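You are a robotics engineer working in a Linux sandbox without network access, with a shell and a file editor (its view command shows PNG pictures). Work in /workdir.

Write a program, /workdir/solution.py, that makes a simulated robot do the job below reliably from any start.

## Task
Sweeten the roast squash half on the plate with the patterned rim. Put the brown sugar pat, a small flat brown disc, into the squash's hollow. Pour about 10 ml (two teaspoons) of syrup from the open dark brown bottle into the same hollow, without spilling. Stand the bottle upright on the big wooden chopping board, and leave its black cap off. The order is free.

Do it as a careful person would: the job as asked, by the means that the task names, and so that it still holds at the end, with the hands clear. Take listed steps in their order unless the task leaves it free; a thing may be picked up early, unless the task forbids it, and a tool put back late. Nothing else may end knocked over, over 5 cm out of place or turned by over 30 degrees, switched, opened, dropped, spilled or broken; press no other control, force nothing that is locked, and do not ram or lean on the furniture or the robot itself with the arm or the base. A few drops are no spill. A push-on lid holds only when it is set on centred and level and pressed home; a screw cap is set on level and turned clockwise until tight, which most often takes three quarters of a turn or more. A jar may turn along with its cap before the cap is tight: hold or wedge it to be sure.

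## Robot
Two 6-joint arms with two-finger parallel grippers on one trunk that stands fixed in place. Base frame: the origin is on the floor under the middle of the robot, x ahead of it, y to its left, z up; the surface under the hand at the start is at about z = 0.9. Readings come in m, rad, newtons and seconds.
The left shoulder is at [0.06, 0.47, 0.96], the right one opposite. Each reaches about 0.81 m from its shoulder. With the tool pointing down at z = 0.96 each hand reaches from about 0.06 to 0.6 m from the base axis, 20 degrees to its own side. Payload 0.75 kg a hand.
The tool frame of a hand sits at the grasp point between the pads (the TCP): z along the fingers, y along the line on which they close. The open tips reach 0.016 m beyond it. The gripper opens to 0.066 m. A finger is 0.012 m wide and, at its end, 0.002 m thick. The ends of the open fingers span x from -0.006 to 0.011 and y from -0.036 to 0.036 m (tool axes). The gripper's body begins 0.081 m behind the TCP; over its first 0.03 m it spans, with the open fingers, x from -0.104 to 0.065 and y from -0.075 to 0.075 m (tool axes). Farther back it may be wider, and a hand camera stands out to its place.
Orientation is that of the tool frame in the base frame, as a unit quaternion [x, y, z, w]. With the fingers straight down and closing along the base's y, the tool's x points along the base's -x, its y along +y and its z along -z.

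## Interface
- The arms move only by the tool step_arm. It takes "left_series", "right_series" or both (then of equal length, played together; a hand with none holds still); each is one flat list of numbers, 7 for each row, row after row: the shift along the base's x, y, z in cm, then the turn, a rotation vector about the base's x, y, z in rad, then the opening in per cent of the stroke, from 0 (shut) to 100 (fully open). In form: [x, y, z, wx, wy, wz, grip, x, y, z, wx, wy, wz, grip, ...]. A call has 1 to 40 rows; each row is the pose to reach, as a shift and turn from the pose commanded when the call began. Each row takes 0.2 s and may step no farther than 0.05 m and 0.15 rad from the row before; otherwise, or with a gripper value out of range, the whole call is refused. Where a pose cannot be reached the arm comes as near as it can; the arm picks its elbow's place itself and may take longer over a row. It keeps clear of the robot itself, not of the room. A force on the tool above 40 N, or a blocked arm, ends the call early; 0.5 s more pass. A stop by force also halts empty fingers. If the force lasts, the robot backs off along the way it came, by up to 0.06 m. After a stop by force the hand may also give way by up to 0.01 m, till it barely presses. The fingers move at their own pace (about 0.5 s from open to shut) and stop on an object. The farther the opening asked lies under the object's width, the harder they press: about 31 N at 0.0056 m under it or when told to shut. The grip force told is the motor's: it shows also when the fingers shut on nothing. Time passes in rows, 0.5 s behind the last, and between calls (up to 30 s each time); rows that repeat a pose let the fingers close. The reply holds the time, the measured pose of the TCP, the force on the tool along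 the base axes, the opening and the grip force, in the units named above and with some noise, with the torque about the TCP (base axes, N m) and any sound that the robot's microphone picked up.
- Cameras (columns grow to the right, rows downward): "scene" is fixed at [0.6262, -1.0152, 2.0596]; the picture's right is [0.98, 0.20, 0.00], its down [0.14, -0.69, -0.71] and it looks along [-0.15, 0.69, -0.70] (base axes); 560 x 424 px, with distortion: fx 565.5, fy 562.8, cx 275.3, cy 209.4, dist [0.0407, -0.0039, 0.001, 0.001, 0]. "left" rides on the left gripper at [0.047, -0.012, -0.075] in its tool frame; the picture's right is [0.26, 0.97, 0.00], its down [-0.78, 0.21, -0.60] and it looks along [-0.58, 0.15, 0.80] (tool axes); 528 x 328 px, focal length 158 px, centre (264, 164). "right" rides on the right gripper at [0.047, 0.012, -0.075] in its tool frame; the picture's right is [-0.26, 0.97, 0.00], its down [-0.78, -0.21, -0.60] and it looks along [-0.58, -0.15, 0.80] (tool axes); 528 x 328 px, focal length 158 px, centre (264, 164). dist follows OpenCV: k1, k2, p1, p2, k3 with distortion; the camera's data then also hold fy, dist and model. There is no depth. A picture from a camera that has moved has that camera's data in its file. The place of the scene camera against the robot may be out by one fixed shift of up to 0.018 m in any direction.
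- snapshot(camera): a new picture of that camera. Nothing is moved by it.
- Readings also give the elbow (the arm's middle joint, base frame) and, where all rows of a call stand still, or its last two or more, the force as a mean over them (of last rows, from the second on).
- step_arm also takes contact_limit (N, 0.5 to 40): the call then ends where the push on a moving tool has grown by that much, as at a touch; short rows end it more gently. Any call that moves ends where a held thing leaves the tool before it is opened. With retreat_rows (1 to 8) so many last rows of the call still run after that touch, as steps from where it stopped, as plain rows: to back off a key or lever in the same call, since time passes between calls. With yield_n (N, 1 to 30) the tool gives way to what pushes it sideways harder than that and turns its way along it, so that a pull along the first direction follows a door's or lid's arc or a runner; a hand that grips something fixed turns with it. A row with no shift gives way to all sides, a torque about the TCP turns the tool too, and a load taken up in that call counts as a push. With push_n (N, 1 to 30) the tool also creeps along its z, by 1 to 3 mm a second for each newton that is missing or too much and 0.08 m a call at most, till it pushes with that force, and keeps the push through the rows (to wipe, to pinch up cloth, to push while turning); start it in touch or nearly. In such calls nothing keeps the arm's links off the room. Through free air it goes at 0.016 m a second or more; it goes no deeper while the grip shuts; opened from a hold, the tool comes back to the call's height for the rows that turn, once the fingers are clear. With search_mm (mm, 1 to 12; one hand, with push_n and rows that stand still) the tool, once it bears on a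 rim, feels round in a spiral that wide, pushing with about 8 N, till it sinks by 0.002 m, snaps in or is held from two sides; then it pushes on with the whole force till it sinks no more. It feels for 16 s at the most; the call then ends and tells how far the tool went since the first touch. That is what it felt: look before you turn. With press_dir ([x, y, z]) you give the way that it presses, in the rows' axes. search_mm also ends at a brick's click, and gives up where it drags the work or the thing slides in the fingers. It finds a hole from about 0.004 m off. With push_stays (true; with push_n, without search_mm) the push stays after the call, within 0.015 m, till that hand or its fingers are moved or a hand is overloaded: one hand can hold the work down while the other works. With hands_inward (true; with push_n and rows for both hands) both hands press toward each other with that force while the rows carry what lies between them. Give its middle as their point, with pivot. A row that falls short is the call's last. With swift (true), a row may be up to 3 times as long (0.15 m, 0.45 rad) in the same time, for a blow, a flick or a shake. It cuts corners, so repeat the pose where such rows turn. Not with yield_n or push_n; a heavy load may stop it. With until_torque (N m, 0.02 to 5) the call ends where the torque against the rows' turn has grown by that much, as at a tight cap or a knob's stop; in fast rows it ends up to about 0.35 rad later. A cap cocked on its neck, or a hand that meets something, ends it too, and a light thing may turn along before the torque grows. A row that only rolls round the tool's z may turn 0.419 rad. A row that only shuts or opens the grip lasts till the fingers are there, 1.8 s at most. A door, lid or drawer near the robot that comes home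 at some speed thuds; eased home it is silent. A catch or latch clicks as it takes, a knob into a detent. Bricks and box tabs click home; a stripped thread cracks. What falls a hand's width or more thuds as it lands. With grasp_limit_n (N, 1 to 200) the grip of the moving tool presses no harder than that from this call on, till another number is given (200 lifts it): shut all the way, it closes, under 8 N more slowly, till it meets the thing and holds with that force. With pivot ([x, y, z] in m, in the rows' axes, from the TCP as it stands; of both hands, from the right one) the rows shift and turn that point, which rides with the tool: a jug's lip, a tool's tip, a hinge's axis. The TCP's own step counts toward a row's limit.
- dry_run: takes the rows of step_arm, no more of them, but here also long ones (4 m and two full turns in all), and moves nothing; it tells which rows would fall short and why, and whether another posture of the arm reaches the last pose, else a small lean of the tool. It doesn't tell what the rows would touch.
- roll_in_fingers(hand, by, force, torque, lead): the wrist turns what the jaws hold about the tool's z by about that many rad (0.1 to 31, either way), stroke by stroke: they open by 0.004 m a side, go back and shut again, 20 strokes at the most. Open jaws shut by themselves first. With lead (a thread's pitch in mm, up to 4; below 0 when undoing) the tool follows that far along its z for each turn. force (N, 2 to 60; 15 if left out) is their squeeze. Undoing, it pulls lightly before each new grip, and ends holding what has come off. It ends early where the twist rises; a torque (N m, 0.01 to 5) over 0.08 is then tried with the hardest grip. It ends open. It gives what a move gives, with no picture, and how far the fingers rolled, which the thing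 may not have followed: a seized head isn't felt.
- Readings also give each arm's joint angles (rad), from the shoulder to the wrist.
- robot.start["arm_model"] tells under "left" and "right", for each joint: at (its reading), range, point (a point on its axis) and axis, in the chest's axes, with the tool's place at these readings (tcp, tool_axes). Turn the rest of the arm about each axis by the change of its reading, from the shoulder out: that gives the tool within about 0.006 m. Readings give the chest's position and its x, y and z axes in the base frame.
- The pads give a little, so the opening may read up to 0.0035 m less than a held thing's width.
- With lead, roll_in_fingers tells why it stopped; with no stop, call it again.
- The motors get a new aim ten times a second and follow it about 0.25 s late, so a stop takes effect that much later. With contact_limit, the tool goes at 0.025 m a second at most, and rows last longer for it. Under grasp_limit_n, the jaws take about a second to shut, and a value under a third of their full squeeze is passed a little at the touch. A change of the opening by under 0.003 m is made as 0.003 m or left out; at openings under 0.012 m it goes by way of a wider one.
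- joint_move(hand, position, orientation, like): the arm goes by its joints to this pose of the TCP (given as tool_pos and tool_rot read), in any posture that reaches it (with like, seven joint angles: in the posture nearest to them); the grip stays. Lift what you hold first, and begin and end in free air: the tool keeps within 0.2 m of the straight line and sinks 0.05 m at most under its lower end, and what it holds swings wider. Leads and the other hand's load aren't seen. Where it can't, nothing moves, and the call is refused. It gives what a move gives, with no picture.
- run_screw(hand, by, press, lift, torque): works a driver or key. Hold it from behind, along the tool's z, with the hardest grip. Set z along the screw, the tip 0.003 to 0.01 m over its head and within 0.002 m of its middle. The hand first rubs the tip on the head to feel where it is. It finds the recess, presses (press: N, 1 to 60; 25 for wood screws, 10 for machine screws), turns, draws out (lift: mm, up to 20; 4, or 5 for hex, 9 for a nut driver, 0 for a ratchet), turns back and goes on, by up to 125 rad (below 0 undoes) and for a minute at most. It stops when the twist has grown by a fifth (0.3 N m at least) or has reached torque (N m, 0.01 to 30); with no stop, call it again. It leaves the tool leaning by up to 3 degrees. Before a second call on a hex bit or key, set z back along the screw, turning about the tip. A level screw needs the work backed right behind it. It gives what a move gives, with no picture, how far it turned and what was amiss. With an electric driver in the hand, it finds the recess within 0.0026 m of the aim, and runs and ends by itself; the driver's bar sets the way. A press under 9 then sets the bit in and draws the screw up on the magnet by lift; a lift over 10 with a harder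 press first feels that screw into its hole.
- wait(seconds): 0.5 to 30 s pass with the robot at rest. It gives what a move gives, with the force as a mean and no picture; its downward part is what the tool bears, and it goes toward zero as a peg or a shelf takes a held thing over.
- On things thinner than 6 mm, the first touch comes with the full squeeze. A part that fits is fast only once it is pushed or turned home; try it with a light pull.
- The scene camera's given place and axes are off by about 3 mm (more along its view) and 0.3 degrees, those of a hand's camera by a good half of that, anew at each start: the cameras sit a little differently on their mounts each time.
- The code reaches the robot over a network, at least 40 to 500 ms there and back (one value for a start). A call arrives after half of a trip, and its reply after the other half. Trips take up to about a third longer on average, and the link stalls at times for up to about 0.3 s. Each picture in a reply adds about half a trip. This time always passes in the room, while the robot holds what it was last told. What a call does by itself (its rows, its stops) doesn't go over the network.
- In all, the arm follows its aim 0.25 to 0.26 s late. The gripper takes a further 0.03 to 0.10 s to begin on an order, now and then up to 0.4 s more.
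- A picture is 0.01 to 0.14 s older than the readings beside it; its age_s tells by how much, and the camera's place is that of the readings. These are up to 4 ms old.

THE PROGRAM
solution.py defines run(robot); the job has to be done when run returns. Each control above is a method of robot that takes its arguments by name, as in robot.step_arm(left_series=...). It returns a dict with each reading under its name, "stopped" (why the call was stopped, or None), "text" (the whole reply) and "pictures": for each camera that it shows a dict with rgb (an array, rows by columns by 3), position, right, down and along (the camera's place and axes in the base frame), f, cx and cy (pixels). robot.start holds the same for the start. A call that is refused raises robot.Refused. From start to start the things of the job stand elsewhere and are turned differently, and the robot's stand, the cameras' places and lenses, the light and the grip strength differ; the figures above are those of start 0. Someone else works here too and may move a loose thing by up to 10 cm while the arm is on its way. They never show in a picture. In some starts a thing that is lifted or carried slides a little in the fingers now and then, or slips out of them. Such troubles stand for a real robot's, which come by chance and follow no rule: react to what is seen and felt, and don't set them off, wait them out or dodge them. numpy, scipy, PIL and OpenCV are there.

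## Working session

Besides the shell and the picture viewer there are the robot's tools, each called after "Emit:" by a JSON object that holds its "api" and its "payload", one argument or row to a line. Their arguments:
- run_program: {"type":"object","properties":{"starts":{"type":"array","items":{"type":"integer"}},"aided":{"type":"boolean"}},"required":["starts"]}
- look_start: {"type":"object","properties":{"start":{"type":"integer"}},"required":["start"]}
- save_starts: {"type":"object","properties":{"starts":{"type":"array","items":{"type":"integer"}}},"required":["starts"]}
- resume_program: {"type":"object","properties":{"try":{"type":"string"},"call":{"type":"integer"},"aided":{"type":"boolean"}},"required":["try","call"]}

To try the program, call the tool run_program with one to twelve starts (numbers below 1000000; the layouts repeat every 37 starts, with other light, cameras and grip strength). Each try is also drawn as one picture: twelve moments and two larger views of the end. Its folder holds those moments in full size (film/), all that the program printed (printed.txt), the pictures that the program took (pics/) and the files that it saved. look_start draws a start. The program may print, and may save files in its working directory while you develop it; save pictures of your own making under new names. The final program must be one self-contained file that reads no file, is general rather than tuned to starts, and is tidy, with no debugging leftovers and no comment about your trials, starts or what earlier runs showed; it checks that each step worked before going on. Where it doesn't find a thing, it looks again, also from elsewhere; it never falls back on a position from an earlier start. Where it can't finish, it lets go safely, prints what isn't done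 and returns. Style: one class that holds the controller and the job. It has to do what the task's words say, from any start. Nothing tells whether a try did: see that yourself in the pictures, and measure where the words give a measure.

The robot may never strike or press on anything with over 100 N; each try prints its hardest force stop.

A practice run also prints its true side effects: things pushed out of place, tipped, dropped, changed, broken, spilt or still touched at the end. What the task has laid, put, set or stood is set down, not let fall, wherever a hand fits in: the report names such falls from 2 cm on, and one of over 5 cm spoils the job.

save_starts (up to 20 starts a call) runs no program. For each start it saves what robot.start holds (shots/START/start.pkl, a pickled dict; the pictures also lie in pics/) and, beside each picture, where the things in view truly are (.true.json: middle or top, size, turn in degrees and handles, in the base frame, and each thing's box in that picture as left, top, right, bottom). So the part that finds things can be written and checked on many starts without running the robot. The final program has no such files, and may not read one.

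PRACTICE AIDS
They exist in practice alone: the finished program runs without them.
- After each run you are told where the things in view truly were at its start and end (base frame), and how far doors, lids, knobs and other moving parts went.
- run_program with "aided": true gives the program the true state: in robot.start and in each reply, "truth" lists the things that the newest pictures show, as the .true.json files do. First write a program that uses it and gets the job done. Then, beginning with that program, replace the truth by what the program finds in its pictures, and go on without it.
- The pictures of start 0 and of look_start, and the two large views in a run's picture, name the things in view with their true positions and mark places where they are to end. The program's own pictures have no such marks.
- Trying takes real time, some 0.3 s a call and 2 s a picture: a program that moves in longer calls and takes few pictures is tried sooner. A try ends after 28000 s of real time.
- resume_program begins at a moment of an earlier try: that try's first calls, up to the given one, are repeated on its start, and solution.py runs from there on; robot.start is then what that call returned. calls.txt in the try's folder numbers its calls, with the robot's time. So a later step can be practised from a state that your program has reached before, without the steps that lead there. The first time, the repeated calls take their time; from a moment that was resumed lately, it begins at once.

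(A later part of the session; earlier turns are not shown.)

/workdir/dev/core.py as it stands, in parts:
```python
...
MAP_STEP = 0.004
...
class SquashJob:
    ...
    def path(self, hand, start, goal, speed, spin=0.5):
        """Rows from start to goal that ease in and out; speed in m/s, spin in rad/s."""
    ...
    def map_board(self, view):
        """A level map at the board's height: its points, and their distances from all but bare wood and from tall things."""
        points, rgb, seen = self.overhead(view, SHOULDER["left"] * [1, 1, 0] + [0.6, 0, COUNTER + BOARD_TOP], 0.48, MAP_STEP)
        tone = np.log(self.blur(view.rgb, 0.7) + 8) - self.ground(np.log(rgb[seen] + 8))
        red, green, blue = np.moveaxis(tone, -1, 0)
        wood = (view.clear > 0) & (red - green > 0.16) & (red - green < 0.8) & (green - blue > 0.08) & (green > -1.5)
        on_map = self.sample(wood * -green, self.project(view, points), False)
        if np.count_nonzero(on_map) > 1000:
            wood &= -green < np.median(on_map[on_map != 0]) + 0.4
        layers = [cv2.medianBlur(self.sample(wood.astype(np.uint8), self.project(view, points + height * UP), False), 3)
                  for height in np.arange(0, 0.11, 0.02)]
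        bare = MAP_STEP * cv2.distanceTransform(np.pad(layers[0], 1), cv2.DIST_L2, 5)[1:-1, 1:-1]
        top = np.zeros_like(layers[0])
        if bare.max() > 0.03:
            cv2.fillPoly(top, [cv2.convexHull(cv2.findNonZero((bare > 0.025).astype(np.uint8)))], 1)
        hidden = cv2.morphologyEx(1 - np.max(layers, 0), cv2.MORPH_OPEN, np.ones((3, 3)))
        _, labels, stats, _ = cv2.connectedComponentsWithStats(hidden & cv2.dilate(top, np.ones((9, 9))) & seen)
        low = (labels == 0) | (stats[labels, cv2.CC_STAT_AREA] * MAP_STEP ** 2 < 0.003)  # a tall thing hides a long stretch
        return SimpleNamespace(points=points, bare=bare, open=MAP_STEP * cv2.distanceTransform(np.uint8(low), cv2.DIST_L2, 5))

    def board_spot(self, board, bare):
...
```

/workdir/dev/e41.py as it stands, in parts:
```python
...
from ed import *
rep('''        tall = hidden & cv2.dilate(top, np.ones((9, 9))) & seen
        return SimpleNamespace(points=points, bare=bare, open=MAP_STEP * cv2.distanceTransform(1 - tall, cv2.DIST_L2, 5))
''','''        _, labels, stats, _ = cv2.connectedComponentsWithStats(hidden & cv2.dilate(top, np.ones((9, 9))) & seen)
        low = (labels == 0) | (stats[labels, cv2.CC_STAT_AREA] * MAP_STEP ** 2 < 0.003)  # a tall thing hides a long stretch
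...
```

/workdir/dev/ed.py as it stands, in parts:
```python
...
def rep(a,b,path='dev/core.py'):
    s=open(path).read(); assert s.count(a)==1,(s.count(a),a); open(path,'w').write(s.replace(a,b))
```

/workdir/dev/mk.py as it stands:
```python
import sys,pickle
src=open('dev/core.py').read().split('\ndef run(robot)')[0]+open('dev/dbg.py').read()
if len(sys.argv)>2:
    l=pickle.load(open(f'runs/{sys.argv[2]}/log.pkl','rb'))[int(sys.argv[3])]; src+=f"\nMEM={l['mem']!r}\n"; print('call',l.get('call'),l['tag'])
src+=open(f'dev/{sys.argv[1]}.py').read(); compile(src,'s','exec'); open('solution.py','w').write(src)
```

```bash
cd /workdir && sed -n 780,1125p dev/core.py
```

```text
    def lay_pat(self):
        """Carry the pat low to the squash's near side, centre it over the hollow by the camera and set it down."""
        out = self.outward("right", self.hollow)
        near = np.linalg.norm((self.pose("right")[:3] - self.hollow)[:2]) < 0.085
        self.move("right", self.tip_pose(self.hollow - 0.09 * out + (0.044 if near else 0.03) * UP), 0.1, tries=0)
        pat = self.find_held_pat(self.look("right"))
        self.move("right", self.tip_pose(self.hollow - 0.075 * out + 0.044 * UP), 0.1, within=0.006, tries=2)
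        for _ in range(5):
            if not self.holds("right"):
                raise Unfinished("the sugar pat slipped out of the fingers")
            self.move("right", self.tip_pose(self.hollow + 0.048 * UP, pat), 0.06, within=0.003)
            view, before = self.look("right"), self.hollow
            self.hide(view, self.circle_outline(view.eye, view.tcp + view.tool @ pat, UP, 1.1 * PAT_RADIUS, 12, 1)[0], 2)
            self.follow_squash(view)
            self.note("lay", self.hollow, self.hollow - before)
            if np.linalg.norm(self.hollow - before) < 0.008:
                break
        self.move("right", self.tip_pose(self.hollow + 0.012 * UP, pat), 0.03, within=0.0015, tries=3)
        self.look("right")
        self.set_grip("right", self.state["right_gripper_width"] + 0.008)
        self.shift("right", 0, 0.06, 0.04)
        self.set_grip("right", STROKE)

    def shows_pat(self, view):
        """Whether the pat's matt top stands out of the dark glaze in the hollow."""
        points, rgb, seen = self.overhead(view, self.hollow + 0.008 * UP, 0.02, 0.001)
        distance = np.linalg.norm((points - self.hollow)[..., :2], axis=-1)
        green = rgb[..., 1] + 5
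        spot = cv2.erode(self.blur(green, 1), np.ones((6, 6)))[seen & (distance < 0.014)]
        self.note("patspot", spot.max() / np.percentile(green[distance < 0.02], 25))
        return spot.size > 0 and spot.max() > 1.3 * np.percentile(green[distance < 0.02], 25)

    def add_pat(self):
        if not self.holds("right"):
            if "right" in self.origin and self.shows_pat(self.watch_hollow()):
                return
            self.park("right")
            pat = self.seek("right", "sugar pat", self.find_pat)
            self.find_squash()
            self.take_pat(pat)
        self.find_squash()
        self.lay_pat()
        if not self.shows_pat(self.watch_hollow()):
            raise Unfinished("the sugar pat does not show in the hollow")

    # ------------------------------------------------------------------ the bottle

    def upright_pose(self, point, axis):
        """The left hand's pose at this point for which an axis (tool frame) truly stands upright."""
        pose = self.posed(point, np.arctan2(-axis[2], -axis[0]))
        for _ in range(5):
            error = np.cross(self.true_axes("left", pose) @ axis, UP)
            out = self.outward("left", pose)
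            pose[3] += error @ np.cross(UP, out)
            pose[4] += error @ out / np.cos(pose[3])
        return pose

    def standing_pose(self, foot):
        """The left hand's pose that holds the bottle upright with its foot at this point."""
        pose = self.upright_pose(foot, self.held.axis)
        return self.upright_pose(foot - self.true_axes("left", pose) @ self.held.foot, self.held.axis)

    def facing_pose(self, foot, back, rise):
        """The left hand's pose this far behind and above its grasp of the standing bottle; the higher, the steeper."""
        point = foot - back * self.outward("left", foot) + (GRASP_HEIGHT + rise) * UP
        pitch = GRASP_PITCH + 3.5 * rise
        return self.upright_pose(point, np.array([-np.cos(pitch), 0, -np.sin(pitch)]))

    def take_bottle(self):
        """Close in on the bottle step by step, looking anew before each, and shut the fingers on its label."""
        foot = self.seek("left", "bottle", self.find_bottle)
        stages = ((0.14, 0.11), (0.08, 0.015), (0.04, 0), (0.014, 0), (-0.004, 0))  # behind and above the grasp
        stage = 0
        for _ in range(16):
            back, rise = stages[stage]
            back = min(back, np.linalg.norm((foot - SHOULDER["left"])[:2]) - 0.2)
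            self.move("left", self.facing_pose(foot, back, rise), 0.12 if stage < 2 else 0.04, within=0.002 if stage else 0.01)
            view = self.look("left")
            foot = self.find_bottle(view, foot, 0.12 if stage < 3 else 0.02)
            if foot is None:
                raise Unfinished("the bottle was lost from sight")
            miss = view.tcp + back * self.outward("left", foot) - foot - (GRASP_HEIGHT + rise) * UP
            aside = abs(miss @ view.tool[:, 1])
            self.note("bottle", stage, foot, miss, aside, self.lean["left"] / DEG)
            if np.linalg.norm(miss) > 0.035 and stage:
                stage = 0
            elif aside < (0.03, 0.012, 0.004, 0.004, 0.004)[stage]:
                stage += 1
            if stage == len(stages):
                break
        else:
            raise Unfinished("the hand did not come to rest at the bottle")
        self.held = SimpleNamespace(foot=view.tool.T @ (foot - view.tcp) * [1, 0, 1], axis=view.tool.T @ UP)
        self.origin["left"] = foot
        self.set_grip("left", 0)
        if not self.holds("left"):
            raise Unfinished("the fingers missed the bottle")
        self.shift("left", 0, 0.05)
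        self.check_bottle()

    def check_bottle(self):
        """See that the bottle is still in the hand, and how.

        Returns the view with the bottle left out, or None if its label does not show."""
        view = self.look("left")
        if not self.holds("left"):
            raise Unfinished("the bottle slipped out of the fingers")
        if not self.find_held_bottle(view):
            return None
        foot, axis = view.tcp + view.tool @ self.held.foot, view.tool @ self.held.axis
        self.hide(view, np.concatenate([self.circle_outline(view.eye, foot + height * axis, axis, radius, 16, 1)[0]
                                        for height, radius in BOTTLE_PROFILE]), 6)
        return view

    def set_bottle_down(self, place, height):
        """Bring the bottle upright to this height over the place, lower it till it stands, let go and back off."""
        self.move("left", self.standing_pose(place + height * UP), 0.1, within=0.02, tries=2)
        self.check_bottle()
        if not self.touch_down("left", self.standing_pose(place)):
            raise Unfinished("the bottle did not come to stand")
        self.nudge("left", self.posed(0.008 * UP))
        self.set_grip("left", STROKE)
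        self.nudge("left", self.posed(0.015 * UP), 2)  # takes up the joints' friction, so the hand rises as it leaves
        self.shift("left", 0.08, 0.036, 0.04)

    def stand_bottle(self, place):
        """Carry the bottle there upright, near the shoulder first and then straight outward, and leave it standing."""
        for toward in (self.pose("left"), place):
            foot = SHOULDER["left"] * [1, 1, 0] + 0.38 * self.outward("left", toward) + CARRY_HEIGHT * UP
            self.move("left", self.standing_pose(foot), 0.12, within=0.012, tries=1)
        self.check_bottle()
        self.set_bottle_down(place, CARRY_HEIGHT - place[2])
        self.move("left", self.facing_pose(place, 0.12, 0.08), 0.1, tries=0)
        foot = self.find_bottle(self.look("left"), place, 0.05)
        self.note("stands", foot, place)
        self.park("left")
        if foot is None and self.find_bottle(self.look("scene"), place, 0.08) is None:
            print("Not done: the bottle is not seen to stand where it was put.")

    def put_bottle_away(self):
        self.fetch_bottle()
        self.park("right")
        board = self.map_board(self.survey)
        spot = self.board_spot(board, np.minimum(board.bare, self.map_board(self.look("scene")).bare + 0.02))
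        if spot is None:
            spot = self.board_spot(board, board.bare)
        if spot is None:
            raise Unfinished("no free place was found on the board")
        self.stand_bottle(spot)

    def survey_board(self):
        """View the board from near the left shoulder, where whatever is in the hand's way also hides the wood."""
        for aside in (0, -0.12, 0.12):
            self.move("left", PARK["left"] + self.posed([0, aside, 0]), tries=0)
            self.survey = self.look("left")
            board = self.map_board(self.survey)
            if self.board_spot(board, board.bare) is not None:
                break

    def fetch_bottle(self):
        """Unless the bottle is in the hand: survey the board while the camera's view is free, then take the bottle.

        If it slides down as it is lifted, it is taken anew; the fingers would soon lose it at its shoulder."""
        if self.holds("left"):
            return
        self.survey_board()
        self.take_bottle()
        self.tip_view(self.survey)
        for _ in range(2):
            if -self.held.foot @ self.held.axis > GRASP_HEIGHT + 0.015:
                self.note("TROUBLE regrasp", -self.held.foot @ self.held.axis)
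                self.set_bottle_down(self.origin["left"], 0.025)
                self.take_bottle()

    # ------------------------------------------------------------------ pouring

    @staticmethod
    def lip(foot, axis):
        """Where the stream leaves a tilted bottle: under the mouth, a little back along the neck."""
        down = axis * axis[2] - UP
        return foot + (BOTTLE_HEIGHT - 0.005) * axis + NECK * down / max(np.linalg.norm(down), 0.1)

    def pour_pose(self, target, tilt, pitch=POUR_PITCH):
        """The left hand's pose with the bottle's lip over the target.

        For pouring the hand is all but level, so the bottle keeps its tilt even if it swivels between the pads. It is
        turned aside, which shortens the reach and keeps the wrist bent."""
        pose = self.posed(target + POUR_HEIGHT * UP, pitch, tilt, POUR_SIDE)
        for _ in range(8):
            pose[3] = self.steepest("left", pose[:3], pitch)
            axes = self.true_axes("left", pose)
            axis = axes @ self.held.axis
            pose[:2] = (target - self.lip(axes @ self.held.foot, axis))[:2]
            pose[4] += 1.2 * (tilt - np.arccos(axis[2]))
        return pose

    def aim(self):
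        """The hollow's place in the left arm's own readings, from what its camera sees of the plate past the bottle."""
        target, sightings = self.hollow, 0
        self.raise_bottle()
        for back, tilt, pitch in ((0.07, 42, 16), (0.05, 54, 4), (0.09, 44, 20), (0.07, 58, 4)):
            point = target - back * self.outward("left", target) + 0.01 * UP
            self.move("left", self.pour_pose(point, tilt * DEG, pitch * DEG), 0.1, tries=1)
            view, slant = self.check_bottle(), 0 if sightings else 12 * DEG
            plate = None if view is None else self.find_plate(view, target + self.plate - self.hollow, 0.04, 22, slant)
            if plate is not None:
                target, sightings = plate + self.hollow - self.plate, sightings + 1
                self.note("aim", target - self.hollow, self.lean["left"] / DEG)
            if sightings == 2:
                break
        if not sightings:
            raise Unfinished("the bottle could not be aimed at the hollow")
        return target

    def pour(self, target, dry):
        """Tip the bottle in short dips, each a little deeper, and measure the pool between them.

        Tilted slowly, syrup may dam up at the lip and then gush; a dip lets out a spoon's tip at a time. With nothing
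        poured the pool would measure dry."""
        tilt = FIRST_TILT
        rest = self.pour_pose(target, tilt + DIP[0])
        self.move("left", rest, 0.05, 0.25, within=0.003)
        trim = self.command["left"] - rest
        while self.dose < LEAST_DOSE:
            if tilt > LAST_TILT:
                raise Unfinished("no more syrup comes out of the bottle")
            poses = [self.pour_pose(target, tilt + back) for back in DIP]
            if np.linalg.norm((poses[0] - rest)[:3]) > 0.015:
                self.move("left", poses[0], 0.05, 0.25, within=0.003)
            stopped = self.play("left", [pose + trim for pose in poses])
            if stopped:
                self.nudge("left", self.posed(np.zeros(3), roll=DIP[0]), 3)
            rest = poses[-1]
            trim[:3] = np.clip(trim[:3] + 0.5 * self.miss("left", rest)[:3], -0.04, 0.04)
            gain = self.pool_volume(self.look("right")) - dry - self.dose
            self.dose += gain
            self.note("pour", tilt / DEG, self.dose)
            if stopped:
                raise Unfinished(stopped)
            wanted = min(DOSE - 0.5 - self.dose, 2)
            tilt += DEG * np.clip((wanted - 0.67 * max(gain, 0)) / 1.2, -2, 2)
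            self.check_bottle()
        self.dose = self.pool_volume(self.look("right")) - dry
        self.note("poured", self.dose)

    def raise_bottle(self):
        """Hold the bottle upright, high and near the shoulder; there the wrist is bent downward and free to turn aside."""
        foot = SHOULDER["left"] + 0.45 * self.outward("left", self.pose("left")) + 0.1 * UP
        self.move("left", self.standing_pose(foot), 0.1, tries=0)

    def right_bottle(self):
        """Turn the bottle upright on the spot, so that a last drop would still fall into the hollow, and draw it in.

        The shoulder can hardly lift the stretched arm with this load; swinging the hand aside first eases it."""
        roll = self.command["left"][4]
        if roll > 30 * DEG:
            self.nudge("left", self.posed(np.zeros(3), roll=20 * DEG - roll), 12)
            self.swivel("left", 50 * DEG)
            self.shift("left", 0.1, 0.03, 0.04)
        self.raise_bottle()

    def add_syrup(self):
        if self.dose > LEAST_DOSE - 0.5:
            return
        self.fetch_bottle()
        dry = self.pool_volume(self.watch_hollow()) - self.dose
        self.pour(self.aim(), dry)
        self.park("right")
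        self.right_bottle()
        if abs(self.dose - DOSE) > 3:
            print(f"Not done: the hollow got about {self.dose:.0f} ml of syrup instead of {DOSE:.0f} ml.")

    # ------------------------------------------------------------------ the job

    def park(self, hand):
        """Take a hand back, up and out of the way."""
        if np.linalg.norm((self.pose(hand) - PARK[hand])[:3]) > 0.03:
            if self.pose(hand)[2] < 1.04:
                self.shift(hand, 0.04 if hand == "right" else 0.1, 0.04, 0.1)
            pose = self.pose(hand)
            self.shift(hand, max(np.linalg.norm(pose[:2] - SHOULDER[hand][:2]) - 0.33, 0), max(1.13 - pose[2], 0), 0.15)
            self.move(hand, PARK[hand], 0.2, 0.6, tries=0)

    def recover(self):
        """After a mishap: the bottle upright if it is held, empty hands open and out of the way."""
        for hand in ("right", "left"):
            if not self.holds(hand):
                self.set_grip(hand, STROKE if hand == "left" else max(self.state["right_gripper_width"], 0.03))
                self.park(hand)
                self.set_grip(hand, STROKE)
            elif hand == "left":
                self.right_bottle()
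            else:
                self.shift(hand, 0, max(COUNTER + 0.09 - self.pose(hand)[2], 0))

    def put_pat_back(self):
        if self.holds("right"):
            self.move("right", self.origin["right"] + self.posed(0.045 * UP), 0.1)
            self.move("right", self.origin["right"] + self.posed(0.004 * UP), 0.04)
            self.set_grip("right", 0.042)
            self.recover()

    def finish(self):
        if self.holds("left"):
            self.stand_bottle(self.origin["left"])
        for hand in SHOULDER:
            self.park(hand)

    def get_ready(self):
        for hand in SHOULDER:
            self.calibrate_lens(self.view(hand, self.robot.start["pictures"][hand]))
            self.swing(hand, PARK[hand])

    def attempt(self, step, failure, tries):
        """Do a step, anew after each mishap; say so if it stays undone."""
        troubles = (Unfinished, self.robot.Refused)
        for _ in range(tries):
            try:
                return step()
            except troubles as trouble:
                reason = trouble
                self.note("TROUBLE", step.__name__, [str(trouble)])
                with suppress(*troubles):
                    self.recover()
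        print(f"Not done: {failure} ({reason}).")

    def do(self):
        self.attempt(self.get_ready, "the hands did not reach their starting places", 2)
        self.attempt(self.add_pat, "the sugar pat is not in the hollow", 5)
        self.attempt(self.put_pat_back, "the sugar pat is still in the hand", 2)
        self.attempt(self.add_syrup, "the syrup is not poured", 4)
        self.attempt(self.put_bottle_away, "the bottle does not stand on the board", 3)
        self.attempt(self.finish, "the hands are not clear", 2)

    def note(self, *values):
        pass


def run(robot):
    SquashJob(robot).do()
```

```bash
cd /workdir && cat > dev/e42.py <<'EOF'
import sys; sys.path.insert(0,'dev')
from ed import *
rep('''        _, labels, stats, _ = cv2.connectedComponentsWithStats(hidden & cv2.dilate(top, np.ones((9, 9))) & seen)
        low = (labels == 0) | (stats[labels, cv2.CC_STAT_AREA] * MAP_STEP ** 2 < 0.003)  # a tall thing hides a long stretch
        return SimpleNamespace(points=points, bare=bare, open=MAP_STEP * cv2.distanceTransform(np.uint8(low), cv2.DIST_L2, 5))
''','''        tall = hidden & cv2.dilate(top, np.ones((9, 9))) & seen
        return SimpleNamespace(points=points, bare=bare, open=MAP_STEP * cv2.distanceTransform(1 - tall, cv2.DIST_L2, 5))
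''')
EOF
python3 dev/e42.py; cat dev/ed.py | head -30; cat dev/bs2.py; cat dev/bs3.py; python3 dev/bs2.py | tail -5; python3 dev/bs3.py | tail -70
```

```text
import re
def sub_method(name,new,path='dev/core.py'):
    """Replace method `name` (with decorators) by `new`."""
    s=open(path).read()
    m=re.search(r'(    @\w+\n)?    def '+name+r'\(.*?(?=\n\n    (?:def |@|# ---)|\n\n\n|\Z)',s,re.S)
    assert m,name
    new=new.strip('\n')
    s=s[:m.start()]+new+s[m.end():] if new else s[:m.start()]+s[m.end()+2:]
    open(path,'w').write(s)
def add_after(name,new,path='dev/core.py'):
    s=open(path).read()
    m=re.search(r'(    @\w+\n)?    def '+name+r'\(.*?(?=\n\n    (?:def |@|# ---)|\n\n\n|\Z)',s,re.S)
    assert m,name
    open(path,'w').write(s[:m.end()]+'\n\n'+new.strip('\n')+s[m.end():])
def rep(a,b,path='dev/core.py'):
    s=open(path).read(); assert s.count(a)==1,(s.count(a),a); open(path,'w').write(s.replace(a,b))
from off import *
import glob
# cache maps of all logged surveys
C=[]
for d in sorted(glob.glob('runs/05[2-9]_start*'),key=lambda d:int(d.split('start')[1])%37):
    L=pickle.load(open(d+'/log.pkl','rb')); T={}
    for l in L:
        for t in l['truth'] or []: T.setdefault(t['name'],t)
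    sv=[l for l in L if l['tag'].endswith('survey_board')]; cb=[l for l in L if l['tag'].endswith('check_bottle')]; sc=[l for l in L if l['tag'].endswith('put_bottle_away')]
    if not(sv and cb and sc): continue
    J=SquashJob.__new__(SquashJob); v=restore(J,sv[-1]); restore(J,cb[0]); J.tip_view(v)
    b=J.map_board(v); s=J.map_board(restore(J,sc[0]))
    C.append((d[5:],T['butcher block board'],b,s.bare))
pickle.dump(C,open('dev/maps.pkl','wb')); print(len(C))
ims=[]
for d in ['056_start77','055_start80','056_start85','052_start42']:
    L=loadlog(d); im=np.ascontiguousarray([l for l in L if l['tag'].endswith('survey_board')][-1]['pic']['rgb'][::-1,::-1,::-1]); ims.append(im)
mont(ims,2,'dev/m0.png',scale=1.5)
from off import *
C=pickle.load(open('dev/maps.pkl','rb')); J=SquashJob.__new__(SquashJob)
def spot(board,bare,f):
    points=board.points
    reach=np.linalg.norm((points-SHOULDER['left'])[...,:2],axis=-1)
    out=(points-SHOULDER['left'])[...,:2]/reach[...,None]
    cells=(points-points[0,0])[...,:2]/MAP_STEP
    room=np.min([J.sample(board.open,cells-back*out/MAP_STEP) for back in np.arange(0,0.25,0.03)],0)
    fit=(bare>0.04)&(room>0.1)&(reach<0.73)
    best=np.unravel_index(np.argmax(f(bare,room,reach)+fit),fit.shape)
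    return (points[best],bare[best],room[best],reach[best]) if fit[best] else None
def true(b,p):
    a=np.radians(b['yaw']); R=np.array([[np.cos(a),np.sin(a)],[-np.sin(a),np.cos(a)]]); c=np.array(b['centre'][:2])
    q=R@(p[:2]-c); o=R@J.outward('left',p)[:2]; n=np.array([-o[1],o[0]])
    def clear(c,r):
        d=np.array(c)-q; back=-d@o; lat=abs(d@n)
        bs=np.linspace(-0.03,0.3,60); w=np.interp(bs,(-0.03,0.0,0.05,0.3),(0.03,0.04,0.075,0.075))
        return np.min(np.hypot(np.maximum(lat-w,0),back-bs))-r
    tall=min(clear((0.013,0.197),0.028),clear((0.013,0.137),0.026),clear((-0.042,0.166),0.01))
    def box(c,h): return np.linalg.norm(np.maximum(np.abs(q-c)-h,0))
    low=min(box((-0.143,0.175),(0.13,0.043)),box((-0.092,-0.198),(0.134,0.04)),box((0.258,0.174),(0.039,0.027)),box((0.258,0.081),(0.037,0.037)),box((0.096,-0.171),(0.025,0.035)),box((0.255,-0.044),(0.015,0.07)),box((0.251,-0.159),(0.03,0.03)))
    edge=min(0.305-abs(q[0]),0.228-abs(q[1]))
    return q,tall,low-0.028,edge-0.028
F=lambda b,r,d:np.minimum(b,0.11)+np.interp(r,(0.1,0.13,0.145),(0,0.025,0.11))-np.interp(d,(0.5,0.62,0.65,0.685,0.73),(0.04,0,0.002,0.018,0.1))
V={'H':F,'far':lambda b,r,d:F(b,r,d+0.045)-(d>0.685)}
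for name,b,m,sb in C:
    
    line=f"{name} {b['yaw']:4.0f}"
    for k,f in V.items():
        s=spot(m,np.minimum(m.bare,sb+0.02),f) or spot(m,m.bare,f)
        q,t,l,e=true(b,s[0]); line+=f" | {k} q{np.round(q*1000).astype(int)} tall{t*1000:4.0f} low{l*1000:4.0f} edge{e*1000:4.0f} r{s[3]:.3f}"
    s=spot(m,np.minimum(m.bare,sb+0.02),V['H']) or spot(m,m.bare,V['H']); q,t,l,e=true(b,s[0])
    if abs(b["yaw"]+90)>20 or min(t,l,e)<0.04: print(line)
60
054_start77   85 | H q[-203   73] tall  39 low  31 edge  74 r0.686 | far q[-196   85] tall  37 low  19 edge  81 r0.672
059_start151   85 | H q[-199   73] tall  36 low  31 edge  78 r0.685 | far q[-199   77] tall  38 low  27 edge  78 r0.681
057_start77   85 | H q[-199   73] tall  36 low  31 edge  78 r0.685 | far q[-195   77] tall  35 low  27 edge  82 r0.680
055_start77   85 | H q[-199   73] tall  36 low  31 edge  78 r0.685 | far q[-188   86] tall  31 low  18 edge  89 r0.669
058_start114   85 | H q[-199   77] tall  38 low  27 edge  78 r0.681 | far q[-199   77] tall  38 low  27 edge  78 r0.681
056_start77   85 | H q[-199   77] tall  38 low  27 edge  78 r0.681 | far q[-193   90] tall  36 low  14 edge  84 r0.667
057_start79   91 | H q[-216   55] tall  43 low  49 edge  61 r0.660 | far q[-208   75] tall  42 low  29 edge  69 r0.639
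054_start79   91 | H q[-204   79] tall  40 low  25 edge  73 r0.634 | far q[-204   79] tall  40 low  25 edge  73 r0.634
052_start42   91 | H q[-196   66] tall  32 low  38 edge  81 r0.643 | far q[-196   70] tall  32 low  34 edge  81 r0.639
059_start117   93 | H q[-230   70] tall  46 low  34 edge  47 r0.700 | far q[145 107] tall  15 low  48 edge  93 r0.607
057_start80   93 | H q[-225   78] tall  46 low  26 edge  52 r0.692 | far q[141 103] tall  11 low  52 edge  97 r0.610
058_start117   93 | H q[-225   82] tall  47 low  22 edge  52 r0.688 | far q[141 103] tall  11 low  52 edge  97 r0.610
052_start43   93 | H q[-225   86] tall  48 low  18 edge  52 r0.684 | far q[-224   94] tall  50 low  10 edge  53 r0.677
055_start80   93 | H q[-229   86] tall  51 low  18 edge  48 r0.686 | far q[141 103] tall  11 low  52 edge  97 r0.610
056_start85   87 | H q[-197   91] tall  44 low  13 edge  80 r0.683 | far q[-194  103] tall  44 low   1 edge  83 r0.670
057_start85   87 | H q[-193   87] tall  40 low  17 edge  84 r0.686 | far q[-189   99] tall  40 low   5 edge  88 r0.673
053_start48   87 | H q[-193   87] tall  40 low  17 edge  84 r0.686 | far q[-193   95] tall  42 low   9 edge  84 r0.678
059_start159   87 | H q[-197   83] tall  42 low  21 edge  80 r0.691 | far q[134 188] tall  14 low  57 edge  12 r0.581
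058_start122   87 | H q[-197   87] tall  43 low  17 edge  80 r0.687 | far q[133 212] tall  27 low  59 edge -12 r0.557
056_start86    4 | H q[-102  -34] tall 140 low  96 edge 166 r0.644 | far q[-205  -27] tall 201 low 103 edge  72 r0.540
053_start49    4 | H q[-110  -37] tall 147 low  93 edge 163 r0.636 | far q[-138  -35] tall 161 low  95 edge 139 r0.608
056_start87  180 | H q[107 -14] tall 111 low  94 edge 170 r0.620 | far q[131 -18] tall 127 low  81 edge 146 r0.596
053_start50  180 | H q[107 -14] tall 111 low  94 edge 170 r0.620 | far q[135 -22] tall 132 low  77 edge 142 r0.592
057_start89  176 | H q[122 -41] tall 142 low  67 edge 155 r0.640 | far q[127 -48] tall 151 low  60 edge 150 r0.636
053_start52  176 | H q[126 -44] tall 148 low  64 edge 151 r0.636 | far q[126 -44] tall 148 low  64 edge 151 r0.636
053_start54  -90 | H q[107 -74] tall 165 low  34 edge 126 r0.642 | far q[107 -78] tall 169 low  30 edge 122 r0.638
```

```bash
cd /workdir && cp dev/core.py dev/core_v8.py && python3 dev/mk.py full && cat dev/full.py dev/rq.py dev/last.py && df -h /workdir | tail -1 && ls runs | tail -12
```

```text
def run(robot):
    e=Debug(robot)
    try: e.do()
    finally: e.save()
"""Very short report of debug runs: rq.py RUN"""
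from off import *
import glob,re
for d in sorted(glob.glob(f'runs/{sys.argv[1]}_start*'),key=lambda d:int(d.split('start')[1])):
    N=open(d+'/notes.txt').read().splitlines()
    g=lambda k:[l.split('] ',1)[1][len(k)+1:] for l in N if l.split('] ',1)[1].startswith(k+' ')]
    P=[tuple(map(float,x.split())) for x in g('pour')]
    L=pickle.load(open(d+'/log.pkl','rb')); J=SquashJob.__new__(SquashJob)
    ps=[l for l in L if l['tag'].endswith('pour') and tr(l,'maple syrup bottle')]; lip=''
    if ps:
        l=ps[-1]; t=tr(l,'maple syrup bottle'); restore(J,l); p=J.pose('left'); a=J.true_axes('left',p)@J.held.axis
        lip=np.round((np.array(t['centre'])+0.075*a-[x for x in l['truth'] if x['name']=='squash'][0]['top'])*1000).astype(int)
    pat=[np.round((np.array(t['centre'])-h[0]['top'])*1000).astype(int).tolist() for l in L for t,h in [(tr(l,'brown sugar pat'),[x for x in l['truth'] or [] if x['name']=='squash'])] if t and h and 'watch_h' in l['tag']]
    M=open(d+'/moves.txt').read().splitlines(); F=[(np.linalg.norm(eval(re.search(r'\[[-\d., ]+,[-\d., ]+\]',m).group(0))),m.split()[0]+m.split()[3]) for m in M]
    first={};moved={}
    for l in L:
        for t in l['truth'] or []:
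            if t['name'] in('cinnamon stick','whole nutmeg','maple syrup bottle','brown sugar pat','squash') or 'centre' not in t: continue
            f=first.setdefault(t['name'],t); s=np.linalg.norm(np.subtract(t['centre'],f['centre']))*1000; r=abs((t.get('yaw') or 0)-(f.get('yaw') or 0))
            if s>2.5 or r>1.5: moved[t['name']]=(round(s),round(r))
    H=[round(-1000*np.array(re.findall(r'\[(.*?)\]',h)[0].split(),float)@np.array(re.findall(r'\[(.*?)\]',h)[1].split(),float)) for h in g('held')]
    print(d[5:],open(d+'/printed.txt').read().strip()[:300],'dose',' '.join(f'{b:.1f}' for a,b in P if b>0.45),'=>',g('poured'),'lip',lip,'pat',pat[-1:],'h',H[:1],max(H or [0]),'F',(round(max(F)[0]),max(F)[1]),moved or '')
    for l in N:
        if 'TROUBLE' in l: print('     ',l)
"""last right-camera pour picture + final scene crop for runs: last.py RUN..."""
from off import *
import glob
ims=[];lab=[]
for r in sys.argv[1:]:
  for d in sorted(glob.glob(f'runs/{r}_start*') if '_' not in r else [f'runs/{r}'],key=lambda d:int(d.split('start')[1])):
    L=pickle.load(open(d+'/log.pkl','rb')); ps=[l for l in L if l['tag'].endswith('pour')]
    if not ps: continue
    im=np.asarray(ps[-1]['pic']['rgb'],np.uint8)[...,::-1]
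    ims.append(np.ascontiguousarray((255*(im/255)**.8).astype(np.uint8)[0:290,110:440])); lab.append(d[5:])
mont(ims,5,'dev/m0.png',labels=lab)
/dev/vda        252G  8.4G   73G  11% /
058_start113
058_start114
058_start115
058_start117
058_start122
058_start91
058_start92
058_start93
059_start117
059_start118
059_start151
059_start159
```

Emit:
{"api": "run_program", "payload": {
  "starts": [154,160,123,124,116,119,120,121],
  "aided": true
}}

```text
start 154: the program ran to its end; ended at 214 s after 151 calls; force stops 0; side effects: none; picture: runs/060_start154/film.png
truly, at the start (base frame, m): brown sugar pat middle [0.357, -0.395, 0.905], turned 6.0 degrees; squash top [0.41, -0.1, 0.919], turned -90.0 degrees; maple syrup bottle middle [0.473, 0.173, 0.975], turned -138.0 degrees; roast squash half middle [0.406, -0.107, 0.927], turned -90.0 degrees; butcher block board middle [0.77, 0.447, 0.919], turned 93.0 degrees; patterned plate middle [0.41, -0.1, 0.913], turned -90.0 degrees; syrup bottle cap middle [0.45, 0.25, 0.909], turned -90.0 degrees; sign card middle [0.601, 0.297, 0.938], turned 92.0 degrees; pepper mill plunger middle [0.572, 0.451, 1.13], slid to -0.0 (shut 0.0, open 0.016); pepper mill barrel middle [0.572, 0.451, 1.064], turned 93.0 degrees; mug middle [0.66, -0.16, 0.947], turned 110.0 degrees
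truly, at the end (base frame, m): squash top [0.41, -0.1, 0.919], turned -90.0 degrees; maple syrup bottle middle [0.699, 0.213, 1.013], turned -124.0 degrees; roast squash half middle [0.406, -0.107, 0.927], turned -90.0 degrees; butcher block board middle [0.77, 0.447, 0.919], turned 93.0 degrees; pepper mill plunger middle [0.572, 0.451, 1.13], slid to -0.0 (shut 0.0, open 0.016); pepper mill barrel middle [0.572, 0.451, 1.064], turned 93.0 degrees; mill crank middle [0.618, 0.423, 1.061], turned to 0.0 degrees (shut 0.0, open 360.0); steel pepper mill middle [0.572, 0.451, 0.982], turned 93.0 degrees; mill hatch middle [0.639, 0.431, 1.016], turned to 0.0 degrees (shut 0.0, open 40.0); chrome crank mill middle [0.632, 0.455, 0.995], turned 15.0 degrees; syrup bottle cap middle [0.45, 0.25, 0.909], turned -90.0 degrees; sign card middle [0.601, 0.297, 0.938], turned 92.0 degrees; patterned plate middle [0.41, -0.1, 0.913], turned -90.0 degrees; cinnamon stick middle [0.567, 0.699, 0.942], turned 87.0 degrees
truly, parts that move: pepper mill plunger slides from 0 (shut) to 16 (open) mm: -0 at the start, -0 to -0 on the way, -0 at the end; mill crank turns from 0 (shut) to 360 (open) degrees: 0 at the start, 0 to 0 on the way, 0 at the end; mill hatch turns from 0 (shut) to 40 (open) degrees: 0 at the start, 0 to 0 on the way, 0 at the end; top baking cabinet drawer slides from 0 (shut) to 475 (open) mm: 0 at the start, 0 to 0 on the way, 0 at the end; second baking cabinet drawer slides from 0 (shut) to 475 (open) mm: 0 at the start, 0 to 0 on the way, 0 at the end; dial turns from 0 (shut) to 355 (open) degrees: 0 at the start, 0 to 0 on the way, 0 at the end

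start 160: the program ran to its end; ended at 286 s after 176 calls; force stops 0; side effects: none; picture: runs/060_start160/film.png
truly, at the start (base frame, m): brown sugar pat middle [0.284, -0.262, 0.905], turned 104.0 degrees; squash top [0.41, -0.05, 0.919], turned -90.0 degrees; maple syrup bottle middle [0.432, 0.229, 0.975], turned -173.0 degrees; roast squash half middle [0.406, -0.057, 0.927], turned -90.0 degrees; butcher block board middle [0.803, 0.495, 0.919], turned 4.0 degrees; patterned plate middle [0.41, -0.05, 0.913], turned -90.0 degrees; syrup bottle cap middle [0.45, 0.3, 0.909], turned -90.0 degrees; mug middle [0.66, -0.11, 0.947], turned 110.0 degrees
truly, at the end (base frame, m): squash top [0.41, -0.05, 0.919], turned -90.0 degrees; maple syrup bottle middle [0.67, 0.445, 1.013], turned -144.0 degrees; roast squash half middle [0.406, -0.057, 0.927], turned -90.0 degrees; butcher block board middle [0.803, 0.495, 0.919], turned 4.0 degrees; syrup bottle cap middle [0.45, 0.3, 0.909], turned -90.0 degrees; top baking cabinet drawer middle [0.477, -0.42, 0.779], slid to 0.0 (shut 0.0, open 0.475); patterned plate middle [0.41, -0.05, 0.913], turned -90.0 degrees; sign card middle [0.649, 0.661, 0.938], turned 3.0 degrees
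truly, parts that move: top baking cabinet drawer slides from 0 (shut) to 475 (open) mm: 0 at the start, 0 to 0 on the way, 0 at the end; second baking cabinet drawer slides from 0 (shut) to 475 (open) mm: 0 at the start, 0 to 0 on the way, 0 at the end; dial turns from 0 (shut) to 355 (open) degrees: 0 at the start, 0 to 0 on the way, 0 at the end; mill crank turns from 0 (shut) to 360 (open) degrees: 0 at the start, 0 to 0 on the way, 0 at the end; mill hatch turns from 0 (shut) to 40 (open) degrees: 0 at the start, 0 to 0 on the way, 0 at the end; pepper mill plunger slides from 0 (shut) to 16 (open) mm: -0 at the start, -0 to -0 on the way, -0 at the end

start 123: the program ran to its end; ended at 285 s after 207 calls; force stops 0; side effects: none; picture: runs/060_start123/film.png
truly, at the start (base frame, m): brown sugar pat middle [0.284, -0.262, 0.905], turned 104.0 degrees; squash top [0.41, -0.05, 0.919], turned -90.0 degrees; maple syrup bottle middle [0.432, 0.229, 0.975], turned -173.0 degrees; roast squash half middle [0.406, -0.057, 0.927], turned -90.0 degrees; butcher block board middle [0.803, 0.495, 0.919], turned 4.0 degrees; syrup bottle cap middle [0.45, 0.3, 0.909], turned -90.0 degrees; patterned plate middle [0.41, -0.05, 0.913], turned -90.0 degrees; top baking cabinet drawer middle [0.477, -0.42, 0.779], slid to 0.0 (shut 0.0, open 0.475)
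truly, at the end (base frame, m): squash top [0.41, -0.05, 0.919], turned -90.0 degrees; maple syrup bottle middle [0.671, 0.448, 1.013], turned -159.0 degrees; roast squash half middle [0.406, -0.057, 0.927], turned -90.0 degrees; butcher block board middle [0.803, 0.495, 0.919], turned 4.0 degrees; syrup bottle cap middle [0.45, 0.3, 0.909], turned -90.0 degrees; top baking cabinet drawer middle [0.477, -0.42, 0.779], slid to 0.0 (shut 0.0, open 0.475); patterned plate middle [0.41, -0.05, 0.913], turned -90.0 degrees; sign card middle [0.649, 0.661, 0.938], turned 3.0 degrees
truly, parts that move: top baking cabinet drawer slides from 0 (shut) to 475 (open) mm: 0 at the start, 0 to 0 on the way, 0 at the end; dial turns from 0 (shut) to 355 (open) degrees: 0 at the start, 0 to 0 on the way, 0 at the end; mill crank turns from 0 (shut) to 360 (open) degrees: 0 at the start, 0 to 0 on the way, 0 at the end; mill hatch turns from 0 (shut) to 40 (open) degrees: 0 at the start, 0 to 0 on the way, 0 at the end; pepper mill plunger slides from 0 (shut) to 16 (open) mm: -0 at the start, -0 to -0 on the way, -0 at the end

start 124: the program ran to its end; ended at 204 s after 178 calls; force stops 0; side effects: none; picture: runs/060_start124/film.png
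truly, at the start (base frame, m): brown sugar pat middle [0.486, -0.265, 0.905], turned 72.0 degrees; squash top [0.41, -0.05, 0.919], turned -90.0 degrees; maple syrup bottle middle [0.371, 0.22, 0.975], turned -165.0 degrees; roast squash half middle [0.406, -0.057, 0.927], turned -90.0 degrees; butcher block board middle [0.787, 0.448, 0.919], turned 180.0 degrees; patterned plate middle [0.41, -0.05, 0.913], turned -90.0 degrees; syrup bottle cap middle [0.45, 0.3, 0.909], turned -90.0 degrees; cinnamon stick middle [0.525, 0.257, 0.942], turned 174.0 degrees; cinnamon stick middle [0.528, 0.276, 0.942], turned 179.0 degrees; cinnamon stick middle [0.532, 0.295, 0.942], turned -176.0 degrees; whole nutmeg middle [0.529, 0.356, 0.949], turned 168.0 degrees; nutmeg dish middle [0.529, 0.368, 0.949], turned 180.0 degrees; whole nutmeg middle [0.529, 0.38, 0.949], turned -172.0 degrees; tasting spoon middle [0.532, 0.493, 0.945], turned -87.0 degrees; mug middle [0.66, -0.11, 0.947], turned 110.0 degrees
truly, at the end (base frame, m): squash top [0.409, -0.05, 0.919], turned -88.0 degrees; maple syrup bottle middle [0.681, 0.454, 1.013], turned -133.0 degrees; roast squash half middle [0.405, -0.058, 0.927], turned -88.0 degrees; butcher block board middle [0.787, 0.448, 0.919], turned 180.0 degrees; tasting spoon middle [0.532, 0.493, 0.945], turned -87.0 degrees; whole nutmeg middle [0.529, 0.38, 0.949], turned -172.0 degrees; nutmeg dish middle [0.529, 0.368, 0.949], turned 180.0 degrees; whole nutmeg middle [0.529, 0.356, 0.949], turned 168.0 degrees; steel vanilla cup middle [0.537, 0.608, 0.953], turned 180.0 degrees; syrup bottle cap middle [0.45, 0.3, 0.909], turned -90.0 degrees; cinnamon stick middle [0.532, 0.295, 0.942], turned -176.0 degrees; cinnamon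 stick middle [0.528, 0.276, 0.942], turned 179.0 degrees; cinnamon stick middle [0.525, 0.257, 0.942], turned 174.0 degrees; patterned plate middle [0.41, -0.05, 0.913], turned -90.0 degrees; cinnamon stick middle [0.692, 0.62, 0.942], turned 122.0 degrees
truly, parts that move: top baking cabinet drawer slides from 0 (shut) to 475 (open) mm: 0 at the start, 0 to 0 on the way, 0 at the end; dial turns from 0 (shut) to 355 (open) degrees: 0 at the start, 0 to 0 on the way, 0 at the end; pepper mill plunger slides from 0 (shut) to 16 (open) mm: -0 at the start, -0 to -0 on the way, -0 at the end; mill hatch turns from 0 (shut) to 40 (open) degrees: 0 at the start, 0 to 0 on the way, 0 at the end; mill crank turns from 0 (shut) to 360 (open) degrees: 0 at the start, 0 to 0 on the way, 0 at the end

start 116: the program ran to its end; ended at 240 s after 168 calls; force stops 0; side effects: none; picture: runs/060_start116/film.png
truly, at the start (base frame, m): brown sugar pat middle [0.446, -0.347, 0.905], turned -149.0 degrees; squash top [0.41, -0.05, 0.919], turned -90.0 degrees; maple syrup bottle middle [0.455, 0.193, 0.975], turned 116.0 degrees; roast squash half middle [0.406, -0.057, 0.927], turned -90.0 degrees; butcher block board middle [0.739, 0.483, 0.919], turned 91.0 degrees; syrup bottle cap middle [0.45, 0.3, 0.909], turned -90.0 degrees; patterned plate middle [0.41, -0.05, 0.913], turned -90.0 degrees; sign card middle [0.566, 0.338, 0.938], turned 90.0 degrees; pepper mill plunger middle [0.542, 0.493, 1.13], slid to -0.0 (shut 0.0, open 0.016); pepper mill barrel middle [0.542, 0.493, 1.064], turned 91.0 degrees; mill crank middle [0.587, 0.463, 1.061], turned to 0.0 degrees (shut 0.0, open 360.0); top baking cabinet drawer middle [0.477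, -0.42, 0.779], slid to 0.0 (shut 0.0, open 0.475); steel pepper mill middle [0.542, 0.493, 0.982], turned 91.0 degrees; mill hatch middle [0.607, 0.471, 1.016], turned to 0.0 degrees (shut 0.0, open 40.0)
truly, at the end (base frame, m): squash top [0.41, -0.05, 0.919], turned -90.0 degrees; maple syrup bottle middle [0.698, 0.297, 1.013], turned 135.0 degrees; roast squash half middle [0.406, -0.057, 0.927], turned -90.0 degrees; butcher block board middle [0.739, 0.483, 0.919], turned 91.0 degrees; pepper mill plunger middle [0.542, 0.493, 1.13], slid to -0.0 (shut 0.0, open 0.016); pepper mill barrel middle [0.542, 0.493, 1.064], turned 91.0 degrees; mill crank middle [0.587, 0.463, 1.061], turned to 0.0 degrees (shut 0.0, open 360.0); steel pepper mill middle [0.542, 0.493, 0.982], turned 91.0 degrees; mill hatch middle [0.607, 0.471, 1.016], turned to 0.0 degrees (shut 0.0, open 40.0); chrome crank mill middle [0.602, 0.495, 0.995], turned 13.0 degrees; syrup bottle cap middle [0.45, 0.3, 0.909], turned -90.0 degrees; sign card middle [0.566, 0.338, 0.938], turned 90.0 degrees; cinnamon stick middle [0.543, 0.741, 0.942], turned 85.0 degrees; cinnamon stick middle [0.562, 0.738, 0.942], turned 90.0 degrees; cinnamon stick middle [0.581, 0.736, 0.942], turned 95.0 degrees; patterned plate middle [0.41, -0.05, 0.913], turned -90.0 degrees
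truly, parts that move: pepper mill plunger slides from 0 (shut) to 16 (open) mm: -0 at the start, -0 to -0 on the way, -0 at the end; mill crank turns from 0 (shut) to 360 (open) degrees: 0 at the start, 0 to 0 on the way, 0 at the end; top baking cabinet drawer slides from 0 (shut) to 475 (open) mm: 0 at the start, 0 to 0 on the way, 0 at the end; mill hatch turns from 0 (shut) to 40 (open) degrees: 0 at the start, 0 to 0 on the way, 0 at the end; second baking cabinet drawer slides from 0 (shut) to 475 (open) mm: 0 at the start, 0 to 0 on the way, 0 at the end; dial turns from 0 (shut) to 355 (open) degrees: 0 at the start, 0 to 0 on the way, 0 at the end; kitchen scale tare button slides from 0 (shut) to 2 (open) mm: -0 at the start, -0 to -0 on the way, -0 at the end

start 119: the program ran to its end; ended at 233 s after 159 calls; force stops 0; side effects: none; picture: runs/060_start119/film.png
truly, at the start (base frame, m): brown sugar pat middle [0.256, -0.288, 0.905], turned -93.0 degrees; squash top [0.41, -0.05, 0.919], turned -90.0 degrees; maple syrup bottle middle [0.348, 0.204, 0.975], turned -71.0 degrees; roast squash half middle [0.406, -0.057, 0.927], turned -90.0 degrees; butcher block board middle [0.774, 0.483, 0.919], turned -90.0 degrees; patterned plate middle [0.41, -0.05, 0.913], turned -90.0 degrees; syrup bottle cap middle [0.45, 0.3, 0.909], turned -90.0 degrees; steel vanilla cup middle [0.615, 0.232, 0.953], turned -90.0 degrees; cinnamon stick middle [0.603, 0.387, 0.942], turned -148.0 degrees; mug middle [0.66, -0.11, 0.947], turned 110.0 degrees
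truly, at the end (base frame, m): squash top [0.41, -0.05, 0.919], turned -90.0 degrees; maple syrup bottle middle [0.701, 0.5, 1.013], turned -27.0 degrees; roast squash half middle [0.406, -0.057, 0.927], turned -90.0 degrees; butcher block board middle [0.774, 0.483, 0.919], turned -90.0 degrees; syrup bottle cap middle [0.45, 0.3, 0.909], turned -90.0 degrees; spice grater middle [0.577, 0.575, 0.947], turned -93.0 degrees; cinnamon stick middle [0.603, 0.387, 0.942], turned -148.0 degrees; patterned plate middle [0.41, -0.05, 0.913], turned -90.0 degrees; steel vanilla cup middle [0.615, 0.232, 0.953], turned -90.0 degrees
truly, parts that move: top baking cabinet drawer slides from 0 (shut) to 475 (open) mm: 0 at the start, 0 to 0 on the way, 0 at the end; dial turns from 0 (shut) to 355 (open) degrees: 0 at the start, 0 to 0 on the way, 0 at the end; kitchen scale tare button slides from 0 (shut) to 2 (open) mm: -0 at the start, -0 to -0 on the way, -0 at the end; mill crank turns from 0 (shut) to 360 (open) degrees: 0 at the start, 0 to 0 on the way, 0 at the end; pepper mill plunger slides from 0 (shut) to 16 (open) mm: -0 at the start, -0 to -0 on the way, -0 at the end

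start 120: the program ran to its end; ended at 222 s after 159 calls; force stops 0; side effects: none; picture: runs/060_start120/film.png
truly, at the start (base frame, m): brown sugar pat middle [0.366, -0.347, 0.905], turned -93.0 degrees; squash top [0.41, -0.1, 0.919], turned -90.0 degrees; maple syrup bottle middle [0.367, 0.224, 0.975], turned 52.0 degrees; roast squash half middle [0.406, -0.107, 0.927], turned -90.0 degrees; butcher block board middle [0.774, 0.433, 0.919], turned -90.0 degrees; patterned plate middle [0.41, -0.1, 0.913], turned -90.0 degrees; syrup bottle cap middle [0.45, 0.25, 0.909], turned -90.0 degrees; steel vanilla cup middle [0.615, 0.182, 0.953], turned -90.0 degrees; mug middle [0.66, -0.16, 0.947], turned 110.0 degrees
truly, at the end (base frame, m): squash top [0.41, -0.1, 0.919], turned -90.0 degrees; maple syrup bottle middle [0.711, 0.478, 1.013], turned 91.0 degrees; roast squash half middle [0.406, -0.107, 0.927], turned -90.0 degrees; butcher block board middle [0.774, 0.433, 0.919], turned -90.0 degrees; spice grater middle [0.576, 0.525, 0.947], turned -93.0 degrees; syrup bottle cap middle [0.45, 0.25, 0.909], turned -90.0 degrees; cinnamon stick middle [0.603, 0.337, 0.942], turned -148.0 degrees; patterned plate middle [0.41, -0.1, 0.913], turned -90.0 degrees
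truly, parts that move: top baking cabinet drawer slides from 0 (shut) to 475 (open) mm: 0 at the start, 0 to 0 on the way, 0 at the end; second baking cabinet drawer slides from 0 (shut) to 475 (open) mm: 0 at the start, 0 to 0 on the way, 0 at the end; dial turns from 0 (shut) to 355 (open) degrees: 0 at the start, 0 to 0 on the way, 0 at the end; mill crank turns from 0 (shut) to 360 (open) degrees: 0 at the start, 0 to 0 on the way, 0 at the end; pepper mill plunger slides from 0 (shut) to 16 (open) mm: -0 at the start, -0 to -0 on the way, -0 at the end; mill hatch turns from 0 (shut) to 40 (open) degrees: 0 at the start, 0 to 0 on the way, 0 at the end

start 121: the program ran to its end; ended at 285 s after 165 calls; force stops 0; side effects: none; picture: runs/060_start121/film.png
truly, at the start (base frame, m): brown sugar pat middle [0.497, -0.253, 0.905], turned -150.0 degrees; squash top [0.41, -0.05, 0.919], turned -90.0 degrees; maple syrup bottle middle [0.434, 0.199, 0.975], turned 38.0 degrees; roast squash half middle [0.406, -0.057, 0.927], turned -90.0 degrees; butcher block board middle [0.774, 0.483, 0.919], turned -90.0 degrees; patterned plate middle [0.41, -0.05, 0.913], turned -90.0 degrees; syrup bottle cap middle [0.45, 0.3, 0.909], turned -90.0 degrees; steel vanilla cup middle [0.615, 0.232, 0.953], turned -90.0 degrees; mug middle [0.66, -0.11, 0.947], turned 110.0 degrees
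truly, at the end (base frame, m): squash top [0.408, -0.05, 0.919], turned -89.0 degrees; maple syrup bottle middle [0.711, 0.5, 1.013], turned 73.0 degrees; roast squash half middle [0.404, -0.058, 0.927], turned -89.0 degrees; butcher block board middle [0.774, 0.483, 0.919], turned -90.0 degrees; syrup bottle cap middle [0.45, 0.3, 0.909], turned -90.0 degrees; spice grater middle [0.576, 0.575, 0.947], turned -93.0 degrees; cinnamon stick middle [0.603, 0.387, 0.942], turned -148.0 degrees; steel vanilla cup middle [0.615, 0.232, 0.953], turned -90.0 degrees; patterned plate middle [0.41, -0.05, 0.913], turned -90.0 degrees
truly, parts that move: top baking cabinet drawer slides from 0 (shut) to 475 (open) mm: 0 at the start, 0 to 0 on the way, 0 at the end; toaster oven door turns from 0 (shut) to 88 (open) degrees: -0 at the start, -0 to -0 on the way, -0 at the end; second baking cabinet drawer slides from 0 (shut) to 475 (open) mm: 0 at the start, 0 to 0 on the way, 0 at the end; dial turns from 0 (shut) to 355 (open) degrees: 0 at the start, 0 to 0 on the way, 0 at the end; mill crank turns from 0 (shut) to 360 (open) degrees: 0 at the start, 0 to 0 on the way, 0 at the end; pepper mill plunger slides from 0 (shut) to 16 (open) mm: -0 at the start, -0 to -0 on the way, -0 at the end
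```

```bash
cd /workdir && python3 dev/rq.py 060; python3 dev/last.py 060
```

```text
060_start116  dose 0.7 2.7 4.9 6.9 9.7 => ['9.6336'] lip [ -4   7 139] pat [[1, 3, 4]] h [62] 70 F (24, '142l') 
      [46.5 c30 p10] TROUBLE add_pat ['stopped in row 8 (right hand): the held thing left the tool; the commanded pose is now the measured one']
060_start119  dose 1.4 2.9 5.0 7.5 9.7 => ['9.3565'] lip [  3  -5 145] pat [[-3, -1, 4]] h [62] 62 F (32, '18r') 
060_start120  dose 1.0 3.1 5.0 7.2 9.1 => ['9.3248'] lip [ -1  -1 138] pat [[-3, -1, 4]] h [61] 74 F (24, '97l') 
060_start121  dose 0.8 2.7 5.2 6.8 9.0 => ['8.9914'] lip [ -1  -1 144] pat [[-2, -1, 4]] h [62] 63 F (25, '30r') 
060_start123  dose 0.5 0.5 1.6 3.5 5.9 7.7 10.0 => ['9.8952'] lip [  2  -2 143] pat [[-3, -2, 4]] h [62] 69 F (24, '31r') 
      [99.1 c80 p22] TROUBLE add_syrup ['the bottle slipped out of the fingers']
060_start124  dose 1.9 4.2 5.9 8.4 9.6 => ['9.5939'] lip [  4   1 136] pat [[-1, -1, 4]] h [61] 69 F (22, '46r') {'roast squash half': (1, 2)}
060_start154  dose 1.0 2.7 4.9 6.8 9.2 => ['9.2196'] lip [ -2   7 137] pat [[-2, 1, 4]] h [61] 70 F (36, '133l') 
060_start160  dose 2.1 3.4 5.5 7.6 9.7 => ['9.6234'] lip [ -1  -5 146] pat [[-3, -1, 4]] h [62] 62 F (26, '33r') 
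```

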